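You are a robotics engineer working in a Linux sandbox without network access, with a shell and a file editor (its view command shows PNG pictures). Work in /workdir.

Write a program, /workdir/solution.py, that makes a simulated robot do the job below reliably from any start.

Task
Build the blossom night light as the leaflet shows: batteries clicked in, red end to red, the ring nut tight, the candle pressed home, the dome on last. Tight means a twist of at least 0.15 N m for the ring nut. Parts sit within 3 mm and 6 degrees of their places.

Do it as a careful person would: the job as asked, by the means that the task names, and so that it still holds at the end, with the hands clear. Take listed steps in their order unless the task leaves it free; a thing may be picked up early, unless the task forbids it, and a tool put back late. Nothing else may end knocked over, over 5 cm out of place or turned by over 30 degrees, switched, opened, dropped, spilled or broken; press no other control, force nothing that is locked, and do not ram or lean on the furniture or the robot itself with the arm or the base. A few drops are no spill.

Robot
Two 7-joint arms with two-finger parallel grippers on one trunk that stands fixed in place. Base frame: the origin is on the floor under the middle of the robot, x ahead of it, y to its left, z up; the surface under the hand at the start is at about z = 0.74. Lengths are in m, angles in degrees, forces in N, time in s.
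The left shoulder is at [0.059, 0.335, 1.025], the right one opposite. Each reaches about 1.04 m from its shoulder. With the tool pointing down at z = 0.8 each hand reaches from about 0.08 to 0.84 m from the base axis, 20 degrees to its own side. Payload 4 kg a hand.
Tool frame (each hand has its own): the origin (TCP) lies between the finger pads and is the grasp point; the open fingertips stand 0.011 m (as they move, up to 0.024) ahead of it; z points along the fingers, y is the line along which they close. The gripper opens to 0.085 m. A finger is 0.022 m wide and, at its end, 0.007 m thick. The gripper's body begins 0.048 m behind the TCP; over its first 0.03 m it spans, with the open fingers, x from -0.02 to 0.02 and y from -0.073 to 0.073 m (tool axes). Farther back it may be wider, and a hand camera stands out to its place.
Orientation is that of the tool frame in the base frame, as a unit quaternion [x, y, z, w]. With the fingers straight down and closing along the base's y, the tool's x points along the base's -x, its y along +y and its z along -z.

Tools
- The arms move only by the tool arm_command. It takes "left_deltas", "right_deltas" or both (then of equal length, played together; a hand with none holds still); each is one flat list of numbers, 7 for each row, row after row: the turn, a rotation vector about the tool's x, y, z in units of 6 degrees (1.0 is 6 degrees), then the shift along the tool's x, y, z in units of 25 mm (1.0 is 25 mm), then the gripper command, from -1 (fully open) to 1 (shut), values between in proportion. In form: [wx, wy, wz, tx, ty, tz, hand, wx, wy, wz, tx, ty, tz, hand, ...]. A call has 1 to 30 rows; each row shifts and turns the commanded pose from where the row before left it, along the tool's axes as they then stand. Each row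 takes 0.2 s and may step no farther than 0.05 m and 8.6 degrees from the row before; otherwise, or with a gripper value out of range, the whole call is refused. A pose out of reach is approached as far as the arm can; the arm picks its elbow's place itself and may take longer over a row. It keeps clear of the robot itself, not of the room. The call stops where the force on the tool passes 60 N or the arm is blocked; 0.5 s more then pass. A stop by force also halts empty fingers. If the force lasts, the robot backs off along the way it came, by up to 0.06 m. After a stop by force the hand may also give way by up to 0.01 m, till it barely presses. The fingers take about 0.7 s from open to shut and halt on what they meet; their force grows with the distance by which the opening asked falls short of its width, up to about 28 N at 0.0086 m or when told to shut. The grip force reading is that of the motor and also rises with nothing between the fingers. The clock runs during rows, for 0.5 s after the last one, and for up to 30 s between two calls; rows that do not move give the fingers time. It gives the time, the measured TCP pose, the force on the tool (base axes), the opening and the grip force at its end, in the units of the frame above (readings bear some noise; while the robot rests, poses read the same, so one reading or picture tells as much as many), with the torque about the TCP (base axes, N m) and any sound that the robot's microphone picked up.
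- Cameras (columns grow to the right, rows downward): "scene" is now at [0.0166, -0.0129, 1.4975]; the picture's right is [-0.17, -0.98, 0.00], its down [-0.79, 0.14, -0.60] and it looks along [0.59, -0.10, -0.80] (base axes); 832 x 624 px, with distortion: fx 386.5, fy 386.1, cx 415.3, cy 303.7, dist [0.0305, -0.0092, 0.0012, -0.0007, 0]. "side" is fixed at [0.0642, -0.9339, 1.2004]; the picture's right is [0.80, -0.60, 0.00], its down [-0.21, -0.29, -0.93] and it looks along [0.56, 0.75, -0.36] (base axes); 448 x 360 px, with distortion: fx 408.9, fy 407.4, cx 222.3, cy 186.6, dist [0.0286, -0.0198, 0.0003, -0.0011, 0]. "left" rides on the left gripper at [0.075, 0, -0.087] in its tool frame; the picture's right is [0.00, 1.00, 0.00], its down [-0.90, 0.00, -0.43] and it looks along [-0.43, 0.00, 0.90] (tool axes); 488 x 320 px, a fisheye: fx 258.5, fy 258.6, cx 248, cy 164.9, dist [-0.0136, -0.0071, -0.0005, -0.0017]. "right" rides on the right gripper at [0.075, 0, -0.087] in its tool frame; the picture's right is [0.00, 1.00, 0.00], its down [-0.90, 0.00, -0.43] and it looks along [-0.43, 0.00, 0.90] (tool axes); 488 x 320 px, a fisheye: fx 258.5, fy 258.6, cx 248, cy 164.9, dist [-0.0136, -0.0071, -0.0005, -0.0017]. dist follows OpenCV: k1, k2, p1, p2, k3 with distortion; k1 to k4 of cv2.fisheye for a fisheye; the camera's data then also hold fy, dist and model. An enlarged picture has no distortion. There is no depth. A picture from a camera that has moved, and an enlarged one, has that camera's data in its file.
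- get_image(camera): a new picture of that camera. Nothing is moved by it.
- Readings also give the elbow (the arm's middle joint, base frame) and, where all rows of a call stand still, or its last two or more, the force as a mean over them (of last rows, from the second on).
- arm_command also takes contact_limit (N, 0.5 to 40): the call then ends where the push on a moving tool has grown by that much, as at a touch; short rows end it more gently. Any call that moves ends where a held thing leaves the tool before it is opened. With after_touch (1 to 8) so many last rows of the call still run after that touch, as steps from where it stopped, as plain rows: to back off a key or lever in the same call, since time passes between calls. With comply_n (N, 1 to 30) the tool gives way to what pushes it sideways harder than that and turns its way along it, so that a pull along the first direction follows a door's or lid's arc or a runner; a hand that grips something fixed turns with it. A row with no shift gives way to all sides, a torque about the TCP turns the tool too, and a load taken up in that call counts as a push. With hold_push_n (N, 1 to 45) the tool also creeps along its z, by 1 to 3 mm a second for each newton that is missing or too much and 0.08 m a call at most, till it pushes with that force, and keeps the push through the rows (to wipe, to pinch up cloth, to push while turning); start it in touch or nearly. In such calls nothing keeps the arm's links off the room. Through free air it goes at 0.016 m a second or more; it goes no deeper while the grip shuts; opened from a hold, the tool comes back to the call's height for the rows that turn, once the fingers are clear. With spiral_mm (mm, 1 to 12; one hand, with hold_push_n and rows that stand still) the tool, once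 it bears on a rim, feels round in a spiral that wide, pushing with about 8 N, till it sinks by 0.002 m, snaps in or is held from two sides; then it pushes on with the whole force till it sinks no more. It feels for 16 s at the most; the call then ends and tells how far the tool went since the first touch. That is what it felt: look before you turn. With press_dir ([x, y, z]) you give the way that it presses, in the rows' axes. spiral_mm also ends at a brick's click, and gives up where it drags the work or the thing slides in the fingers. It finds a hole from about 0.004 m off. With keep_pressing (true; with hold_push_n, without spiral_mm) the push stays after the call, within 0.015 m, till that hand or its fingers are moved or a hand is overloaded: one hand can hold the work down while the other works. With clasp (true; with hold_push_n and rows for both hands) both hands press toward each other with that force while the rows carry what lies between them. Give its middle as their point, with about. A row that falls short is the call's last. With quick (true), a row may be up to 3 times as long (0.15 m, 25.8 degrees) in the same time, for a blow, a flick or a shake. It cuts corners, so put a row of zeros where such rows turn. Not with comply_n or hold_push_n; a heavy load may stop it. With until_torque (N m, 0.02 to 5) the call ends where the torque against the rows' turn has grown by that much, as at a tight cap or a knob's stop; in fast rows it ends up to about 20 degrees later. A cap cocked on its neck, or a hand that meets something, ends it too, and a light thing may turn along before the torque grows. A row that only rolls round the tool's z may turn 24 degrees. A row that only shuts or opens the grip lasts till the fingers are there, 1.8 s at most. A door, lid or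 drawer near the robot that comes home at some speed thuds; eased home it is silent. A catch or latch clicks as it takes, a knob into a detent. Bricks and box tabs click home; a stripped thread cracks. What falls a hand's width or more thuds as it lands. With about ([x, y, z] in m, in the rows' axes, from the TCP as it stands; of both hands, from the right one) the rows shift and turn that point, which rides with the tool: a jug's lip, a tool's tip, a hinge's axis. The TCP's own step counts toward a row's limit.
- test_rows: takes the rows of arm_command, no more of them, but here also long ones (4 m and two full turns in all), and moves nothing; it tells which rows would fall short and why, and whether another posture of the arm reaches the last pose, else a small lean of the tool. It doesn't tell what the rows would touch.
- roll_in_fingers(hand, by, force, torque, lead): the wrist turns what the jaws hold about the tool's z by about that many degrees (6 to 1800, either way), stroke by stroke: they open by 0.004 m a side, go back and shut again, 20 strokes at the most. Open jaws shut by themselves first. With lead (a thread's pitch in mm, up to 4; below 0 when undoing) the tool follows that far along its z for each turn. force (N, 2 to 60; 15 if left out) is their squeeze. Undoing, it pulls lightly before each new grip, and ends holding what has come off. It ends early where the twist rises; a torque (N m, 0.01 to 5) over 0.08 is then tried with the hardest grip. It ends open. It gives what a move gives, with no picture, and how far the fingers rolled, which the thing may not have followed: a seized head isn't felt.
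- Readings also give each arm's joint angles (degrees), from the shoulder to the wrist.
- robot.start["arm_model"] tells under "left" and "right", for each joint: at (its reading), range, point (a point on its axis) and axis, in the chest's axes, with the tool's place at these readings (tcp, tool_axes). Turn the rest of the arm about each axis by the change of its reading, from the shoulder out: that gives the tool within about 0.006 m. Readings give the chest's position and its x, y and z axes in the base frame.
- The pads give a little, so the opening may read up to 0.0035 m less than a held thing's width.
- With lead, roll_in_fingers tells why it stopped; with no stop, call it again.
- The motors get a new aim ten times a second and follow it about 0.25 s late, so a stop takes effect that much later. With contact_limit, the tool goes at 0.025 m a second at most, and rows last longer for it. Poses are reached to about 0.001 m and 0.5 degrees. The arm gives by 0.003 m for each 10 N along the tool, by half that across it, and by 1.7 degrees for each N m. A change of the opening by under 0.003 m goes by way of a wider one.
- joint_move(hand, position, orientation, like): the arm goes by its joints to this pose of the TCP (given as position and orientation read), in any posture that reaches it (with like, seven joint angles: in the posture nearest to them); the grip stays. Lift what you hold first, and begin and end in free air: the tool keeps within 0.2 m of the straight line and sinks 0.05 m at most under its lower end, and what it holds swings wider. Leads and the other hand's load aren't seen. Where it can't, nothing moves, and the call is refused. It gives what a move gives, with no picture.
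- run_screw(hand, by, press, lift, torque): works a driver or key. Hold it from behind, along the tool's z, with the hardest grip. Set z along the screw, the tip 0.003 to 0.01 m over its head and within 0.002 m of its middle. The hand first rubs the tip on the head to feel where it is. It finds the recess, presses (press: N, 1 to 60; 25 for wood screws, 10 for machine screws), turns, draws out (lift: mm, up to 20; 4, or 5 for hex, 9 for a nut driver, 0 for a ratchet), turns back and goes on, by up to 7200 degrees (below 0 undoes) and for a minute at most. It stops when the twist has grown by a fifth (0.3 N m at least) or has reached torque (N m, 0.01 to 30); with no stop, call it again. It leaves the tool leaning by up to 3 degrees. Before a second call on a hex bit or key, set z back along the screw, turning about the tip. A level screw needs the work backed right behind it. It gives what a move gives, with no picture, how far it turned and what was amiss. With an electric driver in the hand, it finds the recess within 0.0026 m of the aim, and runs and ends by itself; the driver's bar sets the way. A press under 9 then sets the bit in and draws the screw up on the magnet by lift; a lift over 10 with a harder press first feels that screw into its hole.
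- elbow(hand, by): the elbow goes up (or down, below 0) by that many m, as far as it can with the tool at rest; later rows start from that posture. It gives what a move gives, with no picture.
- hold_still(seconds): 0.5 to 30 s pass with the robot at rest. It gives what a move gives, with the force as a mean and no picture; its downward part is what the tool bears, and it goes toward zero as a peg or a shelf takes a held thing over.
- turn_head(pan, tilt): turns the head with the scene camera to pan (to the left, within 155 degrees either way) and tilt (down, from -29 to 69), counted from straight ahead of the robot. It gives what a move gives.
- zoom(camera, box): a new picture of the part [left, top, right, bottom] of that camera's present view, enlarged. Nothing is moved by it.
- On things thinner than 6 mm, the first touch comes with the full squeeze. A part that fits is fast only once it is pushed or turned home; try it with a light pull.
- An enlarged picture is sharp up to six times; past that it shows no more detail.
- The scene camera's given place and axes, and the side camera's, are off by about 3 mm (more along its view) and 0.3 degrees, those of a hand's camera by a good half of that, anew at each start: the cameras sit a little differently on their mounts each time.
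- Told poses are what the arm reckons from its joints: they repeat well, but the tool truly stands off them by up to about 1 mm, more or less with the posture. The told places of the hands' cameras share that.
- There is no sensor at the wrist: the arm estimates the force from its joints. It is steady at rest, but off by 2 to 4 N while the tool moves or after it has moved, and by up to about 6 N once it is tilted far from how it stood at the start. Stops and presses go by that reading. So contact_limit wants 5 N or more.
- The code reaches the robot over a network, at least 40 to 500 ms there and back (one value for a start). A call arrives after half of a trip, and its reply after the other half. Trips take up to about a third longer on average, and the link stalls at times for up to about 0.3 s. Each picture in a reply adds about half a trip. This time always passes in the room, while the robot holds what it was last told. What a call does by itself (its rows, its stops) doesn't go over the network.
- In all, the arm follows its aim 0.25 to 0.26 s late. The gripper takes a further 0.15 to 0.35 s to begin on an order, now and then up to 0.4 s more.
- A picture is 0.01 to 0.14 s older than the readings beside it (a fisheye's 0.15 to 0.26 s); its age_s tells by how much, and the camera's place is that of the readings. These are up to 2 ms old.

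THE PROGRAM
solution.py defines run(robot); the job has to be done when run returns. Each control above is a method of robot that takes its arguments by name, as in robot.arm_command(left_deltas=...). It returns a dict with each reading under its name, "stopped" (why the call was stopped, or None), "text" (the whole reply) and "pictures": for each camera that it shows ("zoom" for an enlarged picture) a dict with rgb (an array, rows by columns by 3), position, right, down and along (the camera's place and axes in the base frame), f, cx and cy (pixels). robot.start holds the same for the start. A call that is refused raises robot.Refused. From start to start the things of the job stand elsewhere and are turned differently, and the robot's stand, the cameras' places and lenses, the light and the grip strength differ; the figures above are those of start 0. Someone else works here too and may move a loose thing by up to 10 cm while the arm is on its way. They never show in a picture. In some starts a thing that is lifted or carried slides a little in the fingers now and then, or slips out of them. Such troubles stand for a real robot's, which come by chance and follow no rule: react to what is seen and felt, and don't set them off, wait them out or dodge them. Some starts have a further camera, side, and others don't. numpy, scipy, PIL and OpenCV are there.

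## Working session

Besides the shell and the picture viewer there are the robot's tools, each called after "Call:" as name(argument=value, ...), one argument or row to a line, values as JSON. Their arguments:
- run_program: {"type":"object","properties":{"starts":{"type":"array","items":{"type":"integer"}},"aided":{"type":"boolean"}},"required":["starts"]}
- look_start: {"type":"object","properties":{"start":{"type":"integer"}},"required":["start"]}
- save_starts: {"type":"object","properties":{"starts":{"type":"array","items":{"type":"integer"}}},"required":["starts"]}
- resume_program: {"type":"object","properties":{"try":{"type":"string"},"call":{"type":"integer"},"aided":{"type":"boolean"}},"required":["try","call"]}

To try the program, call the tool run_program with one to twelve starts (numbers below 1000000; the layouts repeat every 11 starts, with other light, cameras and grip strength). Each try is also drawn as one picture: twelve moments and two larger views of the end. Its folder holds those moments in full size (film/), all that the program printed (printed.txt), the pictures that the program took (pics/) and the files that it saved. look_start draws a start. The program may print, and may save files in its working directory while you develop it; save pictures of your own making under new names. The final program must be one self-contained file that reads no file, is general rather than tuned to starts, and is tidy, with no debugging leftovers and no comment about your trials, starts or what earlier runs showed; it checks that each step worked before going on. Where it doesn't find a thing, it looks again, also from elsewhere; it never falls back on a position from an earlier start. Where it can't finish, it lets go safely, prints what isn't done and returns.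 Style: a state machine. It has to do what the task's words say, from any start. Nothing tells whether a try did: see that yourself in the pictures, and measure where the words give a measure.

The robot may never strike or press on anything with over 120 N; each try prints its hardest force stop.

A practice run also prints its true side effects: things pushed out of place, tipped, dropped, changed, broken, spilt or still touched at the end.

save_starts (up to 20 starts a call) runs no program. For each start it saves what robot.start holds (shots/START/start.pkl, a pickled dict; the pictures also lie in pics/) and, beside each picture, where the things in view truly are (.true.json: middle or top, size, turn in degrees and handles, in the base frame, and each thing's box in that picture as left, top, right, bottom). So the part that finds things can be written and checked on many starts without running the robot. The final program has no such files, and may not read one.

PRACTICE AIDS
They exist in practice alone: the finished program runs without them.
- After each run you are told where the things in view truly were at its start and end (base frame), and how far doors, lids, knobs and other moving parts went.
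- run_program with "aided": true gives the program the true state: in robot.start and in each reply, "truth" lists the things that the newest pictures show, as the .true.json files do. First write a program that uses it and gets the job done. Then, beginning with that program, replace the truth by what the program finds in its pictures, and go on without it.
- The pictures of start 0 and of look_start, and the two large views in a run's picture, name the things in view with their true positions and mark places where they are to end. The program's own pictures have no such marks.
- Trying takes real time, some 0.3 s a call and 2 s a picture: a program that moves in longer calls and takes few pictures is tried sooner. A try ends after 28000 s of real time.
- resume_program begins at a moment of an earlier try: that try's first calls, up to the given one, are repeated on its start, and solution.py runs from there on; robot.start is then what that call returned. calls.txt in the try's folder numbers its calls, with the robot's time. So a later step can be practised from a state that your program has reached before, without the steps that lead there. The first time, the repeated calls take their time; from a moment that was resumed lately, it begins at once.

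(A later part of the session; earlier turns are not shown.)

```bash
cd /workdir; cat src/e_room.py src/f_robot.py src/g_plan.py
```

```text
# --------------------------------------------------------------------------------------------------- clearance

FINGER_WIDTH = 22 * MM
AMPLE = 30 * MM


def tip(opening):
    """How far the fingertips stand ahead of the tool's origin."""
    return 0.0243 - 0.0571 + np.sqrt(0.0571 ** 2 - max(0.0, opening / 2 - 0.006) ** 2)


def tool_rotation(facing, pitch=0.0):
    """Fingers down with the camera on the side of a heading; a positive pitch tips them away from that side."""
    return turn(Z, facing) @ np.diag([1.0, -1.0, -1.0]) @ turn(Y, -pitch)


def finger_sections(opening):
    """Cross-sections (half width, inner y, outer y, z) of one finger and its links from the tip back."""
    pad, end = opening / 2, tip(opening)
    knuckle = -0.063 - 0.28 * opening
    return [(0.011, pad, pad + 0.0075, end), (0.011, pad, pad + 0.013, end - 0.036),
            (0.0135, pad, pad + 0.027, end - 0.0445), (0.0135, pad, pad + 0.0315, end - 0.051),
            (0.0135, 0.02, 0.061 + 0.12 * opening, knuckle)]


def finger_pieces(opening):
    """Convex pieces, in the tool frame, of what the hand hides from its own camera."""
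    sections = [[vec(sx * half, y, z) for sx in (-1, 1) for y in (inner, outer)]
                for half, inner, outer, z in finger_sections(opening)]
    link = [vec(x, y, z) for x in (-0.02, 0.02) for y, z in (
        (opening / 2, tip(opening) - 0.04), (opening / 2 + 0.015, tip(opening) - 0.04), (0.007, -0.07), (0.02, -0.07))]
    pieces = [np.array(a + b) for a, b in zip(sections, sections[1:])] + [np.array(link)]
    return [piece * vec(1, side, 1) for piece in pieces for side in (-1, 1)]


@functools.lru_cache(maxsize=None)
def outside(opening):
    """Points on the outside of the hand and the wrist in the tool frame."""
    points = []
    sections = np.array(finger_sections(opening))
    for a, b in zip(sections, sections[1:]):
        for half, inner, outer, z in np.linspace(a, b, 5):
            points += [(x, y, z) for x in np.linspace(-half, half, 4) for y in (inner, (inner + outer) / 2, outer)]
    for y, z in np.linspace((opening / 2 + 0.008, tip(opening) - 0.04), (0.013, -0.075), 5):
        points += [(x, y + dy, z) for x in (-0.02, 0.02) for dy in (-0.006, 0.006)]
    points = np.vstack([points, np.array(points) * vec(1, -1, 1)])
    body = lathe((-62, 20), (-78, 34), (-100, 39), (-125, 39), *[(-z, 47) for z in range(150, 380, 30)])
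    boxes = [block((56, 75, 94), (-15, 0, 15), (-106, -87, -68)), block((-62, -45), (-20, 0, 20), (-150, -110)),
             block((55, 85), (-50, -17, 17, 50), (-200, -160))]
    return np.vstack([points, body, *boxes])


class Room:
    """What stands on the table, as upright rings and boxes, and how far points are from it."""

    def __init__(self, things):
        self.rings, self.boxes = [], []
        for thing in things:
            self.add(thing.kind, thing.pose)
        self.rings = np.array(self.rings).reshape(-1, 5)

    def ring(self, point, outer, top, inner=-1000):
        self.rings.append([point[0], point[1], inner * MM, outer * MM, point[2] + top * MM])

    def add(self, kind, pose):
        boxes = {'rack': ((0, 0, 18), (118, 56), 0), 'rest': ((0, 0, 6), (115, 37.5), 0),
                 'leaflet': ((95, 0, 140), (100, 215), 1.4)}
        if kind in boxes:
            middle, half, slope = boxes[kind]
            self.boxes.append((Pose(pose(vec(*middle) * MM), pose.R).inverse(), vec(*half) * MM, slope))
        if kind == 'rest':
            self.ring(pose(X * 90 * MM), 11, 20)
            for peg in block((-35, -17, 17, 35), (-18, 18), (0,)):
                self.ring(pose(peg), 3, 10)
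        elif kind == 'base':
            self.ring(pose.p, 90, 30, inner=61)
            self.ring(pose.p, 9, 64)
            self.ring(pose(KEY), 3, 43)
            self.ring(pose(SWITCH), 12, 22)
        elif kind == 'dome':
            for outer, top in ((81, 85), (72, 112), (50, 131), (14, 155)):
                self.ring(pose.p, outer, top)
        elif kind == 'deck':
            self.ring(pose.p, 75, 10)
            self.ring(pose.p, 16, 22)
        elif kind == 'nut':
            self.ring(pose.p, 16, 11)
        elif kind in BEADS:
            for height, radius in BEADS[kind]:
                self.ring(pose(Z * height * MM), radius, radius * np.sin(np.radians(pose.tilt)))

    def hand_clearance(self, tool, opening):
        """The hand's distance from the things and, but for its fingertips, from the table."""
        points = outside(round(opening, 3))
        placed = tool(points)
        return min(self.clearance(placed), placed[points[:, 2] < -0.02, 2].min() - TABLE - 5 * MM)

    def clearance(self, points):
        """The least distance, up to AMPLE, from the points to what stands on the table; negative inside."""
        least = AMPLE
        for inverse, half, slope in self.boxes:
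            x, y, z = inverse(points).T
            beside = np.maximum(np.abs(x) - half[0], np.abs(y) - half[1])
            least = min(least, gap(beside, (z - slope * x) / np.hypot(1, slope)))
        low, high = points.min(0), points.max(0)
        apart = np.maximum(low[:2] - self.rings[:, :2], self.rings[:, :2] - high[:2]).max(1) - self.rings[:, 3]
        x, y, inner, outer, top = self.rings[np.maximum(apart, low[2] - self.rings[:, 4]) < least].T
        if len(top):
            points = points[points[:, 2] < top.max() + AMPLE]
            radius = np.sqrt((points[:, :1] - x) ** 2 + (points[:, 1:2] - y) ** 2)
            least = min(least, gap(np.maximum(radius - outer, inner - radius), points[:, 2:] - top))
        return least


def gap(beside, above):
    outer = np.maximum(beside, 0) ** 2 + np.maximum(above, 0) ** 2
    return float(np.sqrt(outer.min()) + min(np.maximum(beside, above).min(), 0))


# Slender parts as (height, radius) pairs in mm along their axes.
BEADS = {
    'leaf': ((3, 4), (13, 6), (24, 6), (34, 11), (44, 15.5)),
    'pink': ((3, 4), (13, 6), (24, 4), (36, 8), (50, 20.5)),
    'yellow': ((3, 4), (13, 6), (24, 4), (36, 8), (50, 20.5)),
    'battery': ((-19, 8), (-6, 8), (6, 8), (19, 8)),
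    'candle': ((6, 6), (20, 11), (34, 11), (48, 11), (62, 11), (74, 5), (85, 5)),
}


# -------------------------------------------------------------------------------------------- arms and cameras

class Hitch(Exception):
    """A step did not go as planned."""


class Camera:
    """One camera with its colour balance and the correction of its place on its mount."""

    def __init__(self, robot, name, picture, mount=lambda: Pose(np.zeros(3)), hides=list):
        self.robot, self.name, self.mount, self.hides = robot, name, mount, hides
        self.fisheye = picture.get('model') == 'fisheye'
        self.error = Pose(np.zeros(3))
        self.nominal = View(picture['rgb'], mount().inverse() @ self.told(picture), picture['f'],
                            [picture['cx'], picture['cy']])
        self.balance = np.ones(3, np.float32)

    @staticmethod
    def told(picture):
        axes = np.column_stack([picture[axis] for axis in ('right', 'down', 'along')])
        return Pose(np.array(picture['position'], float), Rotation.from_matrix(axes).as_matrix())

    def balance_on(self, views, spots):
        """Takes the commonest pale tint that the views show at spots of the table for grey, from these views on."""
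        samples = []
        for view in views:
            columns, rows = view.project(spots[view.shows(spots)]).astype(int).T
            samples += list(blur(view.rgb, 2)[rows, columns][~view.outline(view.hidden, 8)[rows, columns]])
        tints = np.array([sample / sample[1] for sample in samples
                          if max(0.15, 0.7 * sample.max()) < sample.min() and max(sample * self.balance) < 0.96])
        if len(tints) > 20:
            commonest = max(tints[::5], key=lambda tint: np.sum(np.abs(tints - tint).max(1) < 0.012))
            tint = tints[np.abs(tints - commonest).max(1) < 0.02].mean(0)
            self.balance *= tint
            for view in views:
                view.rgb /= tint

    def pixels(self, points):
        """About where points are in the camera's whole picture."""
        local = (self.mount() @ self.nominal.pose).inverse()(points)
        off_axis = np.maximum(np.hypot(local[..., :1], local[..., 1:2]), 1e-9)
        angle = np.arctan2(off_axis, local[..., 2:])
        spread = angle if self.fisheye else np.tan(np.minimum(angle, 1.5))
        return self.nominal.centre + self.nominal.focal * spread * local[..., :2] / off_axis

    def look(self, point, radius):
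        """An enlarged picture of the surroundings of a point."""
        width, height = self.nominal.size
        half = self.nominal.focal * np.arctan2(radius, norm(point - (self.mount() @ self.nominal.pose).p))
        half = np.minimum(vec(half * (1 if self.fisheye else width / height), half), (width / 2, height / 2))
        middle = np.clip(self.pixels(point), half, (width, height) - half)
        box = [int(edge) for edge in (*(middle - half), *(middle + half))]
        picture = self.robot.zoom(camera=self.name, box=box)['pictures']['zoom']
        rgb = np.maximum(picture['rgb'], 1).astype(np.float32) / 255 / self.balance
        view = View(rgb, self.told(picture), picture['f'], [picture['cx'], picture['cy']])
        view.mount, view.told, view.hidden = self.mount(), view.pose, self.hides()
        view.pose = self.corrected(view, self.error)
        return view

    def corrected(self, view, error):
        frame = view.mount @ self.nominal.pose
        return frame @ error @ frame.inverse() @ view.told

    def calibrate(self, sightings, target=None):
        """Finds the mount's error from (view, points, pixels) triples. With a target, the points are in its frame
        and its place on the table is found as well and returned."""
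        def unpack(values):
            error = Pose(values[:3] * 2 * MM, cv2.Rodrigues(np.radians(values[3:6] * 0.25))[0])
            place = target.turned(turn(Z, values[8])) + flat(values[6:8] * 5 * MM) if target else Pose(np.zeros(3))
            return error, place

        def misfit(values):
            error, place = unpack(values)
            errors = [values]
            for view, points, pixels in sightings:
                view.pose = self.corrected(view, error)
                scale = norm(place(points).mean(0) - view.pose.p) / view.focal / (0.3 * MM)
                errors.append((view.project(place(points)) - pixels).ravel() * scale)
            return np.concatenate(errors)

        values = optimize.least_squares(misfit, np.zeros(9), loss='soft_l1').x
        if np.median(np.abs(misfit(values)[9:])) > 4 or np.abs(values[:6]).max() > 8:
            raise Hitch(f'the pictures of the {self.name} camera do not agree')
        self.error, place = unpack(values)
        return place


class Arm:
    """One arm: where it can go, and moving it there."""

    ROLL_LIMIT = 150

    def __init__(self, robot, name, readings):
        self.robot, self.name, self.readings = robot, name, readings
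        self.side = 1 if name == 'left' else -1
        model = robot.start['arm_model'][name]
        joints = np.array(model['point'])
        self.shoulder = robot.start['chest position'] + joints[1] @ np.array(robot.start['chest axes'])
        self.upper, self.fore = norm(joints[3] - joints[1]), norm(joints[5] - joints[3])
        self.hand = norm(model['tcp'] - joints[5])
        self.asked = 0.085
        self.held = None
        self.sounds = ''
        picture = robot.start.get('pictures', {}).get(name) or robot.get_image(camera=name)['pictures'][name]
        self.camera = Camera(robot, name, picture, lambda: self.pose, lambda: self.fingers)

    @property
    def pose(self):
        return Pose(np.array(self.readings[self.name + '_position']),
                    Rotation.from_quat(self.readings[self.name + '_orientation']).as_matrix())

    @property
    def opening(self):
        return self.readings[self.name + '_opening']

    @property
    def roll(self):
        return self.side * self.readings[self.name + '_joint angles'][6]

    @property
    def fingers(self):
        return [self.pose(piece) for piece in finger_pieces(self.opening + (2 * MM if self.held else 0))]

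    @property
    def load(self):
        return hull_of(self.held.kind, self.pose @ self.held.pose) if self.held else []

    def is_at(self, pose, distance, angle):
        return norm(self.pose.p - pose.p) < distance and max(map(between, self.pose.R.T, pose.R.T)) < angle

    def slack(self, pose):
        """How much farther the wrist could be from the shoulder."""
        return self.upper + self.fore - norm(pose.p - pose.axis * self.hand - self.shoulder)

    def forearm(self, pose):
        span = pose.p - pose.axis * self.hand - self.shoulder
        length = min(norm(span), self.upper + self.fore - MM)
        along = (self.upper ** 2 - self.fore ** 2 + length ** 2) / (2 * length)
        outward = turn(span, -20 * self.side) @ unit(cross(cross(span, Z), span))
        return unit(unit(span) * (length - along) - outward * np.sqrt(max(self.upper ** 2 - along ** 2, 0)))

    def roll_at(self, pose):
        """About the angle of the last joint at a pose, counted about the tool's z."""
        return wrap(90 - heading(cross(pose.axis, self.forearm(pose)) @ pose.R))

    def comfort(self, pose):
        """A cost for standing at a pose, or None where the arm cannot."""
        slack = self.slack(pose)
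        if not 6 * MM < slack < 0.45:
            return None
        forearm, roll = self.forearm(pose), abs(self.roll_at(pose))
        bent_down = cross(forearm, pose.axis) @ cross(Z, forearm) > 0
        if roll > self.ROLL_LIMIT or not bent_down or not 28 < between(forearm, pose.axis) < 110:
            return None
        return max(0, 1 - slack / 0.025) + max(0, roll - 120) / 40

    def pulled_in(self, pose):
        """The pose, drawn level toward the shoulder as far as needed to reach it."""
        for _ in range(60):
            if self.slack(pose) > 8 * MM:
                break
            pose = pose + unit(flat(self.shoulder - pose.p + pose.axis * self.hand)) * 5 * MM
        return pose

    def command(self, poses, **options):
        """Moves the tool through poses, one row each. Returns why it stopped early, or None."""
        grip = float(np.clip(1 - 2 * self.asked / 0.085, -1, 1))
        steps = [a.inverse() @ b for a, b in zip([self.pose] + poses, poses)]
        rows = [[*np.degrees(cv2.Rodrigues(step.R)[0].ravel()) / 6, *step.p / 0.025, grip] for step in steps]
        for first in range(0, len(rows), 30):
            deltas = {self.name + '_deltas': [float(value) for row in rows[first:first + 30] for value in row]}
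            reply = self.robot.arm_command(**deltas, **options)
            self.readings.update(reply)
            self.sounds += ' '.join(line for line in reply['text'].split('\n') if 'heard' in line)
            if self.held and (self.opening < self.held.width - 8 * MM or 'left the tool' in reply['text']):
                lost, self.held = self.held, None
                raise Hitch(f'the {lost.kind} left the fingers')
            if reply['stopped'] or 'out of reach' in reply['text']:
                return reply['stopped'] or 'out of reach'
        return None

    def line(self, start, end, step):
        """Rows along a straight line."""
        spin = cv2.Rodrigues(end.R @ start.R.T)[0].ravel()
        count = max(1, int(np.ceil(max(norm(end.p - start.p) / step, np.degrees(norm(spin)) / 8))))
        return [start.turned(cv2.Rodrigues(spin * k)[0]) + (end.p - start.p) * k
                for k in np.arange(1, count + 1) / count]

    def rolling(self, start, angle, step=23.0, advance=0.0):
        """Rows that roll the tool about its own z."""
        count = int(np.ceil(abs(angle) / step))
        return [start.turned(turn(start.axis, angle * k)) + start.axis * advance * k
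                for k in np.arange(1, count + 1) / max(count, 1)]

    def sweep(self, start, end, step):
        """Rows from one pose to another that roll the way round which the last joint allows."""
        def base(k):
            return start.turned(turn(cross(start.axis, end.axis) + 1e-9, k * lean)) + (end.p - start.p) * k

        lean = between(start.axis, end.axis)
        drift = np.unwrap(np.radians([self.roll_at(base(k)) for k in np.linspace(0, 1, 8)]))
        arrival = self.roll + np.degrees(drift[-1] - drift[0])
        spin = heading(end.R[:, 0] @ base(1).R)
        spin += 360 * round((self.roll_at(end) - arrival - spin) / 360)
        count = max(1, int(np.ceil(max(norm(end.p - start.p) / step, lean / 6))))
        during = np.clip(spin, *vec(-1, 1) * count * np.sqrt(8.2 ** 2 - (lean / count) ** 2))
        before = spin - during if abs(self.roll) > abs(self.roll_at(end)) else 0
        rows = self.rolling(start, before)
        rows += [base(k).turned(turn(base(k).axis, before + during * k)) for k in np.arange(1, count + 1) / count]
        return rows + self.rolling(rows[-1], spin - during - before)

    def travel(self, target, room):
        """Goes to a pose over the top of whatever is in the way."""
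        start = self.pose
        points = np.vstack([outside(round(opening, 3)) for opening in {max(self.asked, self.opening), self.opening}])
        if self.held:
            points = np.vstack([points] + pieces_of(self.held.kind, self.held.pose))
        wanted = 8 * MM + min(0.25 * norm(flat(target.p - start.p)), 17 * MM)
        for height in np.arange(max(start.p[2], target.p[2]), 1.25, 0.015):
            rise, fall = (self.pulled_in(Pose(level(pose.p, height), pose.R)) for pose in (start, target))
            route = self.sweep(rise, fall, 0.035 if self.held else 0.048)
            if all(room.clearance(pose(points)) > wanted for pose in [rise] + route):
                break
        else:
            raise Hitch('no free way for the hand')
        rows = self.line(start, rise, 0.025) + [rise] if norm(rise.p - start.p) > 2 * MM else []
        rows += route
        if norm(fall.p - target.p) > 2 * MM:
            rows += [fall] + self.line(fall, target, 0.025)
        stopped = self.command(rows)
        if not stopped and not self.is_at(target, 2.5 * MM, 2):
            stopped = self.move(target)
        if stopped or not self.is_at(target, 4 * MM, 4):
            raise Hitch(f'the {self.name} arm did not get where it was sent ({stopped})')

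    def move(self, target, step=0.02, **options):
        return self.command(self.line(self.pose, target, step), **options)

    def shift(self, offset, step=0.02, **options):
        return self.move(self.pose + offset, step, **options)

    def lift(self, height):
        """Goes straight up, gently at first, and inward only where the reach demands it."""
        clear = self.pose + Z * min(height, 0.02)
        rows = self.line(self.pose, clear, 0.007)
        if height > 0.02:
            rows += self.line(clear, self.pulled_in(self.pose + Z * height), 0.02)
        if self.command(rows):
            raise Hitch(f'the {self.name} hand could not rise')

    def grip(self, opening):
        self.asked = opening
        self.command([self.pose])

    def release(self, extra=7 * MM):
        self.held = None
        self.grip(min(self.opening + extra, 0.085))

    def press(self, force, spiral=0):
        """Pushes straight down, feeling round for a hole if a spiral's width is given."""
        options = {'spiral_mm': spiral} if spiral else {}
        down = [float(value) for value in -Z @ self.pose.R]
        self.command([self.pose] * (2 if spiral else 8), hold_push_n=force, press_dir=down, **options)


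# ---------------------------------------------------------------------------------------------------- planning

# Where along its axis a part is gripped, its width there, and how far the fingertips may reach past that point (mm).
GRIPS = {
    'leaf': (42, 29, (12,)), 'pink': (49, 40, (12, 6)), 'yellow': (49, 40, (12, 6)), 'candle': (52, 21, (10,)),
    'battery': (0, 14, (4,)), 'nut': (7, 31.5, (4,)), 'deck': (17, 32, (5,)), 'dome': (145, 27, (11,)),
}
PITCHES = sorted(range(-56, 57, 8), key=abs)


@dataclass
class Grasp:
    """A part in the fingers: its pose and the gripped point in the tool frame, its width and the opening before."""
    kind: str
    pose: Pose
    point: np.ndarray
    width: float
    opening: float


@dataclass(eq=False)
class Place:
    """Where a part may go: a pose on the lamp, on the rack or in the room, whether any turn about the vertical will
    do, how far the tool may lean there and over what height it has to come straight down."""
    frame: str
    pose: Pose
    any_turn: bool
    lean: float
    drop: float = 0.035
    cost: float = 0.0
    slot: object = None


@dataclass
class Plan:
    """Who takes a part with which tool pose, and the tool pose at its place, in that place's frame."""
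    cost: float
    arm: Arm
    take: Pose
    grasp: Grasp
    place: Place
    put: Pose


@dataclass
class Way:
    """A way to set the jaws on a part: its cost, the camera's heading, the gripped height and width, the room to spare
    (mm), the tool's roll about the part's axis, and how far the closing jaws turn the part."""
    cost: float
    facing: float
    height: float
    width: float
    spare: float = 14
    roll: float = 0
    skew: float = 0


def ways_to_grip(thing):
    height, width, _ = GRIPS[thing.kind]
    if not thing.lying:
        return [Way(0, facing, height, width) for facing in range(0, 360, 15)]
    ways = []
    for facing in (heading(thing.pose.axis), heading(-thing.pose.axis)):
        ways += [Way(0, facing, height, width)]
        ways += [Way(0.5 + (roll / 9) ** 2, facing, height, width, 8, roll) for roll in (0, 9, -9, 18, -18)]
        if thing.kind == 'battery':
            ways += [Way(1 + (skew / 25) ** 2, facing + skew, height, width, 12 + (skew / 8.5) ** 2, skew=skew)
                     for skew in (15, -15, 30, -30, 45, -45)]
            ways += [Way(3, facing + 90, 0, 50, 12)]
        elif thing.kind in PICKS:
            ways += [Way(6, facing, 12, 12, 10)]
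    return ways


def grasps(thing, pitch, floor):
    """(cost, tool pose, grasp) for each way of gripping a part with the tool at a pitch. Over a low part, a leaning
    finger grips near its lower corner so as to stay off the floor."""
    depths = GRIPS[thing.kind][2]
    for way, depth in itertools.product(ways_to_grip(thing), depths):
        point = thing.pose(Z * way.height * MM)
        gripped = thing.pose.turned(turn(Z, way.skew) if thing.lying else swing(thing.pose.axis, Z), point)
        rotation = turn(thing.pose.axis, way.roll) @ tool_rotation(way.facing, pitch)
        opening = (way.width + way.spare) * MM
        slope_x, slope_y, slope_z = np.abs(rotation[2])
        headroom = point[2] - floor - 1.5 * MM - (opening / 2 + 7.5 * MM) * slope_y
        inset = np.clip((headroom - 3 * MM * slope_z) / max(slope_x, 1e-6), 4 * MM, FINGER_WIDTH / 2)
        reach = min(depth * MM, (headroom - inset * slope_x) / slope_z)
        if reach > 1.5 * MM:
            local = vec((inset - FINGER_WIDTH / 2) * np.sign(rotation[2, 0]), 0, tip(way.width * MM) - reach)
            tool = Pose(point - rotation @ local, rotation)
            grasp = Grasp(thing.kind, tool.inverse() @ gripped, local, way.width * MM, opening)
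            yield way.cost + 0.7 * (depth < depths[0]), tool, grasp


def jaws_up(tool):
    """The steepest way up that keeps a part midway between the fingers."""
    return unit(Z - tool.R[:, 1] * tool.R[2, 1])


def standing_cost(arm, tool, openings, rise, room):
    """What it costs an arm to come down to a tool pose and work its fingers there, or None where it cannot."""
    if arm.slack(tool + rise) < 6 * MM:
        return None
    costs = [arm.comfort(tool), arm.comfort(tool + rise)]
    if None in costs:
        return None
    clear = min(room.hand_clearance(tool, opening) for opening in openings)
    if norm(flat(rise)) > MM:
        clear = min(clear, room.hand_clearance(tool + rise, max(openings)))
    return None if clear < MM else max(costs) + 3 * max(0, 1 - clear / 0.008) ** 2 + 0.3 * max(0, 1 - clear / 0.03)


def put_poses(place, frame, grasp):
    """Tool poses that bring a gripped part to a place."""
    goal = frame @ place.pose
    tool = goal @ grasp.pose.inverse()
    if grasp.kind == 'battery':
        local = tool.axis @ goal.R
        plumb = heading(-Z @ goal.R) - heading(local)
        tools = [tool.turned(turn(goal.axis, plumb + roll), goal.p) for roll in (0, 6, -6, 12, -12)]
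        return [tool for tool in tools if between(tool.axis, -Z) <= place.lean]
    if between(tool.axis, -Z) > place.lean:
        return []
    if not place.any_turn:
        return [tool]
    step = 7.5 if place.frame == 'lamp' and grasp.kind in PICKS else 15 if place.frame != 'room' else 30
    return [tool.turned(turn(Z, facing - heading(tool.R[:, 1])), goal.p) for facing in np.arange(0, 360, step)]


def plans(thing, places, arms, frames, room, floor, stay=None):
    """The ways to get a part to one of the places that are nearly as good as the best, best first. With stay, the
    takes near that tool pose are preferred."""
    found = []
    for pitch, arm in itertools.product(PITCHES, arms):
        leaning = (pitch / 16) ** 2 + (0.3 if pitch < 0 and thing.kind in PICKS else 0)
        bound = min([plan.cost for plan in found], default=np.inf) + 0.5
        if leaning > bound or (not thing.lying and abs(pitch) > max(place.lean for place in places)):
            continue
        takes = []
        for cost, tool, grasp in grasps(thing, pitch, floor):
            standing = None if leaning + cost > bound else standing_cost(
                arm, tool, (grasp.opening, grasp.width), jaws_up(tool) * 0.025, room)
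            if standing is not None:
                rolling = abs(arm.roll_at(tool) - arm.roll) / (500 if stay is None else 60)
                takes.append((leaning + cost + standing + rolling + (0 if stay is None else
                              between(tool.axis, stay.axis) / 30), tool, grasp))
        tried = set()
        for (cost, tool, grasp), place in itertools.product(sorted(takes, key=lambda take: take[0]), places):
            key = (id(place), *np.round(grasp.pose.p, 3), *np.round(grasp.pose.axis, 2))
            if (place.any_turn and key in tried) or cost + place.cost > bound:
                continue
            if place.frame != 'room' and grasp.width != GRIPS[thing.kind][1] * MM:
                continue
            tried.add(key)
            for put in put_poses(place, frames[place.frame], grasp):
                total = cost + place.cost + (between(put.axis, -Z) / 16) ** 2
                standing = None if total > bound else standing_cost(
                    arm, put, (grasp.width, grasp.width + 5 * MM), Z * place.drop, room)
                if standing is not None:
                    total += standing + abs(arm.roll_at(put) - arm.roll_at(tool)) / 500
                    found.append(Plan(total, arm, tool, grasp, place, frames[place.frame].inverse() @ put))
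                    bound = min(bound, total + 0.5)
    return sorted(found, key=lambda plan: plan.cost)
```

```bash
cd /workdir; cat src/h_bench.py
```

```text
# ------------------------------------------------------------------------------- knowing what is on the table

class Bench:
    """The robot and what it knows of the table: fixtures, loose parts, the lamp and what has been fitted to it."""

    def __init__(self, robot):
        self.robot = robot
        self.readings = dict(robot.start)
        self.arms = [Arm(robot, name, self.readings) for name in ('left', 'right')]
        self.head = None
        self.boards = {}
        self.lamp = None
        self.fitted = {}
        self.loose = []
        self.bare = None

    @property
    def frames(self):
        return {'lamp': self.lamp, 'rack': self.boards.get('rack'), 'room': Pose(np.zeros(3))}

    @property
    def built(self):
        return [Thing(thing.kind, self.lamp @ thing.pose) for thing in self.fitted.values()]

    @property
    def fixtures(self):
        decks = {'deck': thing.pose for thing in self.loose + self.built if thing.kind == 'deck'}
        return {**self.boards, **decks, 'base': self.lamp}

    def room(self, without=None):
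        things = [Thing(kind, pose) for kind, pose in self.boards.items()] + [t for t in self.loose if t is not without]
        if self.lamp:
            things += [Thing('base', self.lamp)] + [thing for thing in self.built if thing.kind != 'battery']
        return Room(things)

    def park(self, arm):
        spot = Pose(vec(0.27, 0.6 * arm.side, 1.05), tool_rotation(40 * arm.side))
        if norm(arm.pose.p - spot.p) > 0.01:
            arm.travel(spot, self.room())

    def go(self, arm, pose, without=None):
        """Moves one arm to a pose once the other is out of its way."""
        self.park(self.arms[arm is self.arms[0]])
        arm.travel(arm.pulled_in(pose), self.room(without))

    def free_pose(self, arm, pose):
        """The lowest pose over a given one that the open hand reaches with room round it."""
        room = self.room()
        for rise in np.arange(0, 0.3, 0.01):
            raised = arm.pulled_in(pose + Z * rise)
            if room.hand_clearance(raised, 0.085) > 12 * MM:
                return raised
        raise Hitch('no room for the hand')

    def viewpoint(self, arm, point, height, facing=None):
        """A pose from which a hand's camera has a point in the middle of its picture."""
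        if facing is None:
            facing = heading(point - arm.shoulder) if abs(arm.roll) > 120 else heading(arm.pose.R[:, 0])
        pose = arm.pulled_in(Pose(point + Z * height, tool_rotation(facing)))
        if arm.comfort(pose) is None:
            pose = Pose(pose.p, tool_rotation(heading(point - arm.shoulder)))
        return self.free_pose(arm, pose)

    def nearest_arm(self, point):
        return min(self.arms, key=lambda arm: norm(flat(point - arm.shoulder)))

    # ---- the head camera

    def overview(self):
        """Enlarged pictures of the whole table, with the arms out of the way."""
        for arm in self.arms:
            self.park(arm)
        return [self.head.look(vec(x, y, TABLE), 0.21) for x in (0.76, 0.4) for y in (0.38, -0.42, -0.02)]

    def survey(self, views=None):
        """Finds everything afresh."""
        overhead = stitched(views or self.overview())
        table = area = table_area(overhead)
        self.boards = find_boards(overhead, table)
        leaflet = find_leaflet(overhead, table)
        if leaflet:
            self.boards['leaflet'] = leaflet
            area = table & ~overhead.outline(pieces_of('leaflet', leaflet))
        self.lamp = self.spot_lamp(overhead, area) or self.lamp
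        if self.lamp is None:
            raise Hitch('the base is not to be seen')
        self.loose = []
        for kind, find, where in (('deck', find_deck, area), ('dome', find_dome, table)):
            pose = None if kind in self.fitted else find(overhead, where)
            self.loose += [Thing(kind, pose)] if pose else []
        self.adopt(overhead, table)
        bare = (overhead.mask('grey') * area > 0.5).astype(np.uint8)
        self.bare = overhead, cv2.distanceTransform(bare, cv2.DIST_L2, 3) * MM

    def adopt(self, overhead, table):
        """Adds the parts that an overhead map shows and that are still missing to the loose ones."""
        known = self.loose + [thing for thing in self.built if thing.kind != 'deck']
        if 'deck' not in self.fitted:
            known += [Thing('base marks', self.lamp), Thing('post', self.lamp)]
        for thing in find_loose(overhead, self.fixtures, table, known):
            parts = [other for other in self.loose + self.built if other.kind in MARKS]
            if sum(other.kind == thing.kind for other in parts) < WANTED[thing.kind] and all(
                    norm(thing.middle - other.middle) > 15 * MM for other in parts):
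                self.loose.append(thing)

    def bare_spots(self, radius, step):
        """Points on the table round which the head camera saw nothing within a radius."""
        overhead, distance = self.bare
        spots = table_grid(step)
        columns, rows = overhead.project(spots).astype(int).T
        return spots[distance[rows, columns] > radius]

    def spot_lamp(self, overhead, area):
        """The lamp's pose anywhere in an overhead map, or None."""
        middle = level(find_ring(overhead, 'walnut', area, 76 * MM, 90 * MM, TABLE + RIM_TOP), TABLE)
        if any(thing.kind in PICKS for thing in self.built):
            return self.read_lamp(overhead, upright(middle, self.lamp.yaw), 30)
        return self.read_lamp(overhead, upright(middle), 180)

    def read_lamp(self, view, pose, spread, hidden=()):
        """The lamp's pose near a given one, or None. With no spread, or with picks over its marks, it keeps its yaw."""
        parts = [thing for thing in self.fitted.values() if thing.kind != 'deck']
        for _ in range(2):
            if 'deck' in self.fitted:
                covers = [piece for t in parts if t.kind != 'battery' for piece in hull_of(t.kind, pose @ t.pose)]
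            else:
                covers = [piece for t in parts if spread < 90 for piece in pieces_of(t.kind, pose @ t.pose)]
                covers.append(pieces_of('post', pose)[0])
            seen, marked = locate('lamp' if 'deck' in self.fitted else 'base', [view], pose, spread, [*hidden, *covers])
            if seen and (spread == 0 or (marked < 0.35 and any(thing.kind in PICKS for thing in parts))):
                return upright(seen.p, pose.yaw)
            if marked < 0.3:
                return None
            if not parts or (norm(seen.p - pose.p) < 3 * MM and abs(wrap(seen.yaw - pose.yaw)) < 4):
                break
            pose, spread = seen, 5
        return seen

    def glance_at_lamp(self):
        """Checks with the head camera that the lamp still stands where it did."""
        overhead = self.head.look(self.lamp.p + Z * RIM_TOP, 0.2).overhead(self.lamp.p, (0.25, 0.25), MM)
        area = ~overhead.outline(pieces_of('leaflet', self.boards['leaflet']) if 'leaflet' in self.boards else [])
        seen = self.spot_lamp(overhead, area)
        if seen and (norm(seen.p - self.lamp.p) > 5 * MM or abs(wrap(seen.yaw - self.lamp.yaw)) > 5):
            self.lamp = seen

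    # ---- the hand cameras

    def calibrate(self):
        """Finds how each camera sits on its mount, from the holes of the deck and of the rack."""
        self.readings.update(self.robot.turn_head(pan=-3, tilt=53))
        self.head = Camera(self.robot, 'scene', self.robot.get_image(camera='scene')['pictures']['scene'])
        views = self.overview()
        self.head.balance_on(views, table_grid(0.015))
        self.survey(views)
        targets = {kind: pose for kind, pose in self.fixtures.items() if kind in HOLES}
        if not targets:
            raise Hitch('neither the deck nor the rack is to be seen')
        measured = {}
        for arm in self.arms:
            kind = min(targets, key=lambda k: norm(targets[k].p - arm.shoulder))
            measured[kind] = self.calibrate_hand(arm, kind, targets[kind])
        views, sightings = self.overview(), []
        for (kind, pose), view in itertools.product(measured.items(), views):
            seen = view.shows(pose.p) and locate(kind, [view], targets[kind], 0)[0]
            if seen and norm(seen.p - targets[kind].p) < 4 * MM:
                shown, pixels = hole_pixels(view, seen(HOLES[kind]))
                sightings += [(view, pose(HOLES[kind][shown]), pixels)] if shown else []
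        self.head.calibrate(sightings)
        for view in views:
            view.pose = self.head.corrected(view, self.head.error)
        self.survey(views)

    def calibrate_hand(self, arm, kind, pose):
        """Calibrates a hand's camera on three views of the deck or the rack, whose pose it returns."""
        views, sightings = [], []
        for angle in (-110, 0, 110):
            self.go(arm, self.viewpoint(arm, pose.p, 0.15, heading(pose.p - arm.shoulder) + angle))
            views.append(arm.camera.look(pose.p, 0.13))
        arm.camera.balance_on(views, self.bare_spots(0.02, 0.008))
        for view in views:
            seen, _ = locate(kind, [view], pose, 5)
            shown, pixels = hole_pixels(view, seen(HOLES[kind])) if seen else ([], None)
            if not shown:
                raise Hitch(f'the holes of the {kind} are not to be seen')
            sightings.append((view, HOLES[kind][shown], pixels))
        return arm.camera.calibrate(sightings, seen)

    def two_views(self, arm, hover, point, radius):
        """Pictures of a point from a pose and, before that, with the camera rolled round to one side."""
        views = []
        for pose in (hover.turned(turn(hover.axis, -70 if arm.roll_at(hover) > 0 else 70)), hover):
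            self.go(arm, self.free_pose(arm, pose))
            views.append(arm.camera.look(point, radius))
        return views

    def measure(self, arm, thing, hover):
        """Updates a loose thing's pose from close by."""
        size = {'deck': 0.12, 'dome': 0.07}.get(thing.kind, 0.06)
        views = self.two_views(arm, hover, thing.pose(Z * GRIPS[thing.kind][0] * MM * 0.8), size)
        if thing.kind == 'deck':
            pose, score = locate('deck', views, thing.pose, 180)
        elif thing.kind == 'dome':
            matches = [Match('knob', view, thing.pose, 25 * MM, 128) for view in views]
            pose, score = fit(matches, thing.pose, sliding(), sigmas=(10, 6, 3, 2, 1, 1))
        else:
            pose, score = measure_loose(thing, views, self.fixtures)
        if score < 0.45:
            raise Hitch(f'the {thing.kind} is not where it was')
        thing.pose = pose

    def watch_lamp(self, arm, spread=10):
        """Updates the lamp's pose with a hand's camera from where the hand is. Returns the picture."""
        view = arm.camera.look(self.lamp.p + Z * 0.04, 0.11)
        seen = self.read_lamp(view, self.lamp, spread, arm.load)
        if seen is None:
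            raise Hitch('the lamp is not where it was')
        self.lamp = seen
        return view

    def watch_rack(self, arm, hole):
        view = arm.camera.look(hole, 0.09)
        hidden = [piece for thing in self.loose if thing.kind in MARKS for piece in hull_of(thing.kind, thing.pose)]
        pose, marked = locate('rack', [view], self.boards['rack'], 0, hidden + arm.load)
        if marked < 0.3:
            raise Hitch('the rack is not where it was')
        self.boards['rack'] = pose

    def watch_load(self, arm, since):
        """Updates the pose of the part in a hand's fingers, which it may have changed since it was 'gripped',
        'carried' or 'pushed' against something. Returns the picture if that shows the part."""
        grasp, tool = arm.held, arm.pose
        pose, pivot = tool @ grasp.pose, tool(grasp.point)
        large = grasp.kind in ('deck', 'dome')
        corners = np.vstack(arm.load)
        view = arm.camera.look((corners.min(0) + corners.max(0)) / 2 - Z * 0.01, 0.12 if large else 0.05)
        across, closing, _ = tool.R.T
        if since != 'gripped':
            swings = turns(closing * 3, across * 0.7) if since == 'carried' else turns(closing * 6, across * 4)
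            freedoms = shifts(across * 0.4 * MM, closing * 0.4 * MM, Z * 2 * MM) + swings
        elif grasp.kind in PICKS and pose.tilt < 30:
            freedoms, pivot = sliding(0.4 * MM) + turns(X * 2, Y * 2), pose.p
        else:
            freedoms = sliding(1.5 * MM) + turns(closing * 0.5, across * 0.5, Z * 1)
        if grasp.kind in ('leaf', 'deck'):
            freedoms += turns(pose.axis * 20)
        behind = [thing for thing in self.loose + self.built if thing.kind in MARKS]
        matches = [Match(kind, view, pose, pixels=200 if large else 128, behind=behind)
                   for kind in [grasp.kind] + ['deck marks'] * (grasp.kind == 'deck')]
        before = np.mean([match.score(pose) for match in matches])
        pose, score = fit(matches, pose, freedoms, pivot)
        if score > min(0.75, max(before + 0.08, 0.4)):
            grasp.pose = tool.inverse() @ pose
        return view if score > 0.4 else None

    def search(self, kinds):
        """Looks for a part from above with the hand cameras, where the head camera cannot see it."""
        for x, y in itertools.product((0.7, 0.45), (-0.35, -0.1, 0.15, 0.35)):
            spot = vec(x, y, TABLE)
            arm = self.nearest_arm(spot)
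            self.go(arm, self.viewpoint(arm, spot, 0.27, heading(spot - arm.shoulder)))
            overhead = arm.camera.look(spot, 0.25).overhead(spot, (0.25, 0.25), 0.8 * MM)
            self.adopt(overhead, table_area(overhead))
            if any(thing.kind in kinds for thing in self.loose):
                return
        raise Hitch(f'no {" or ".join(kinds)} is to be seen')
```

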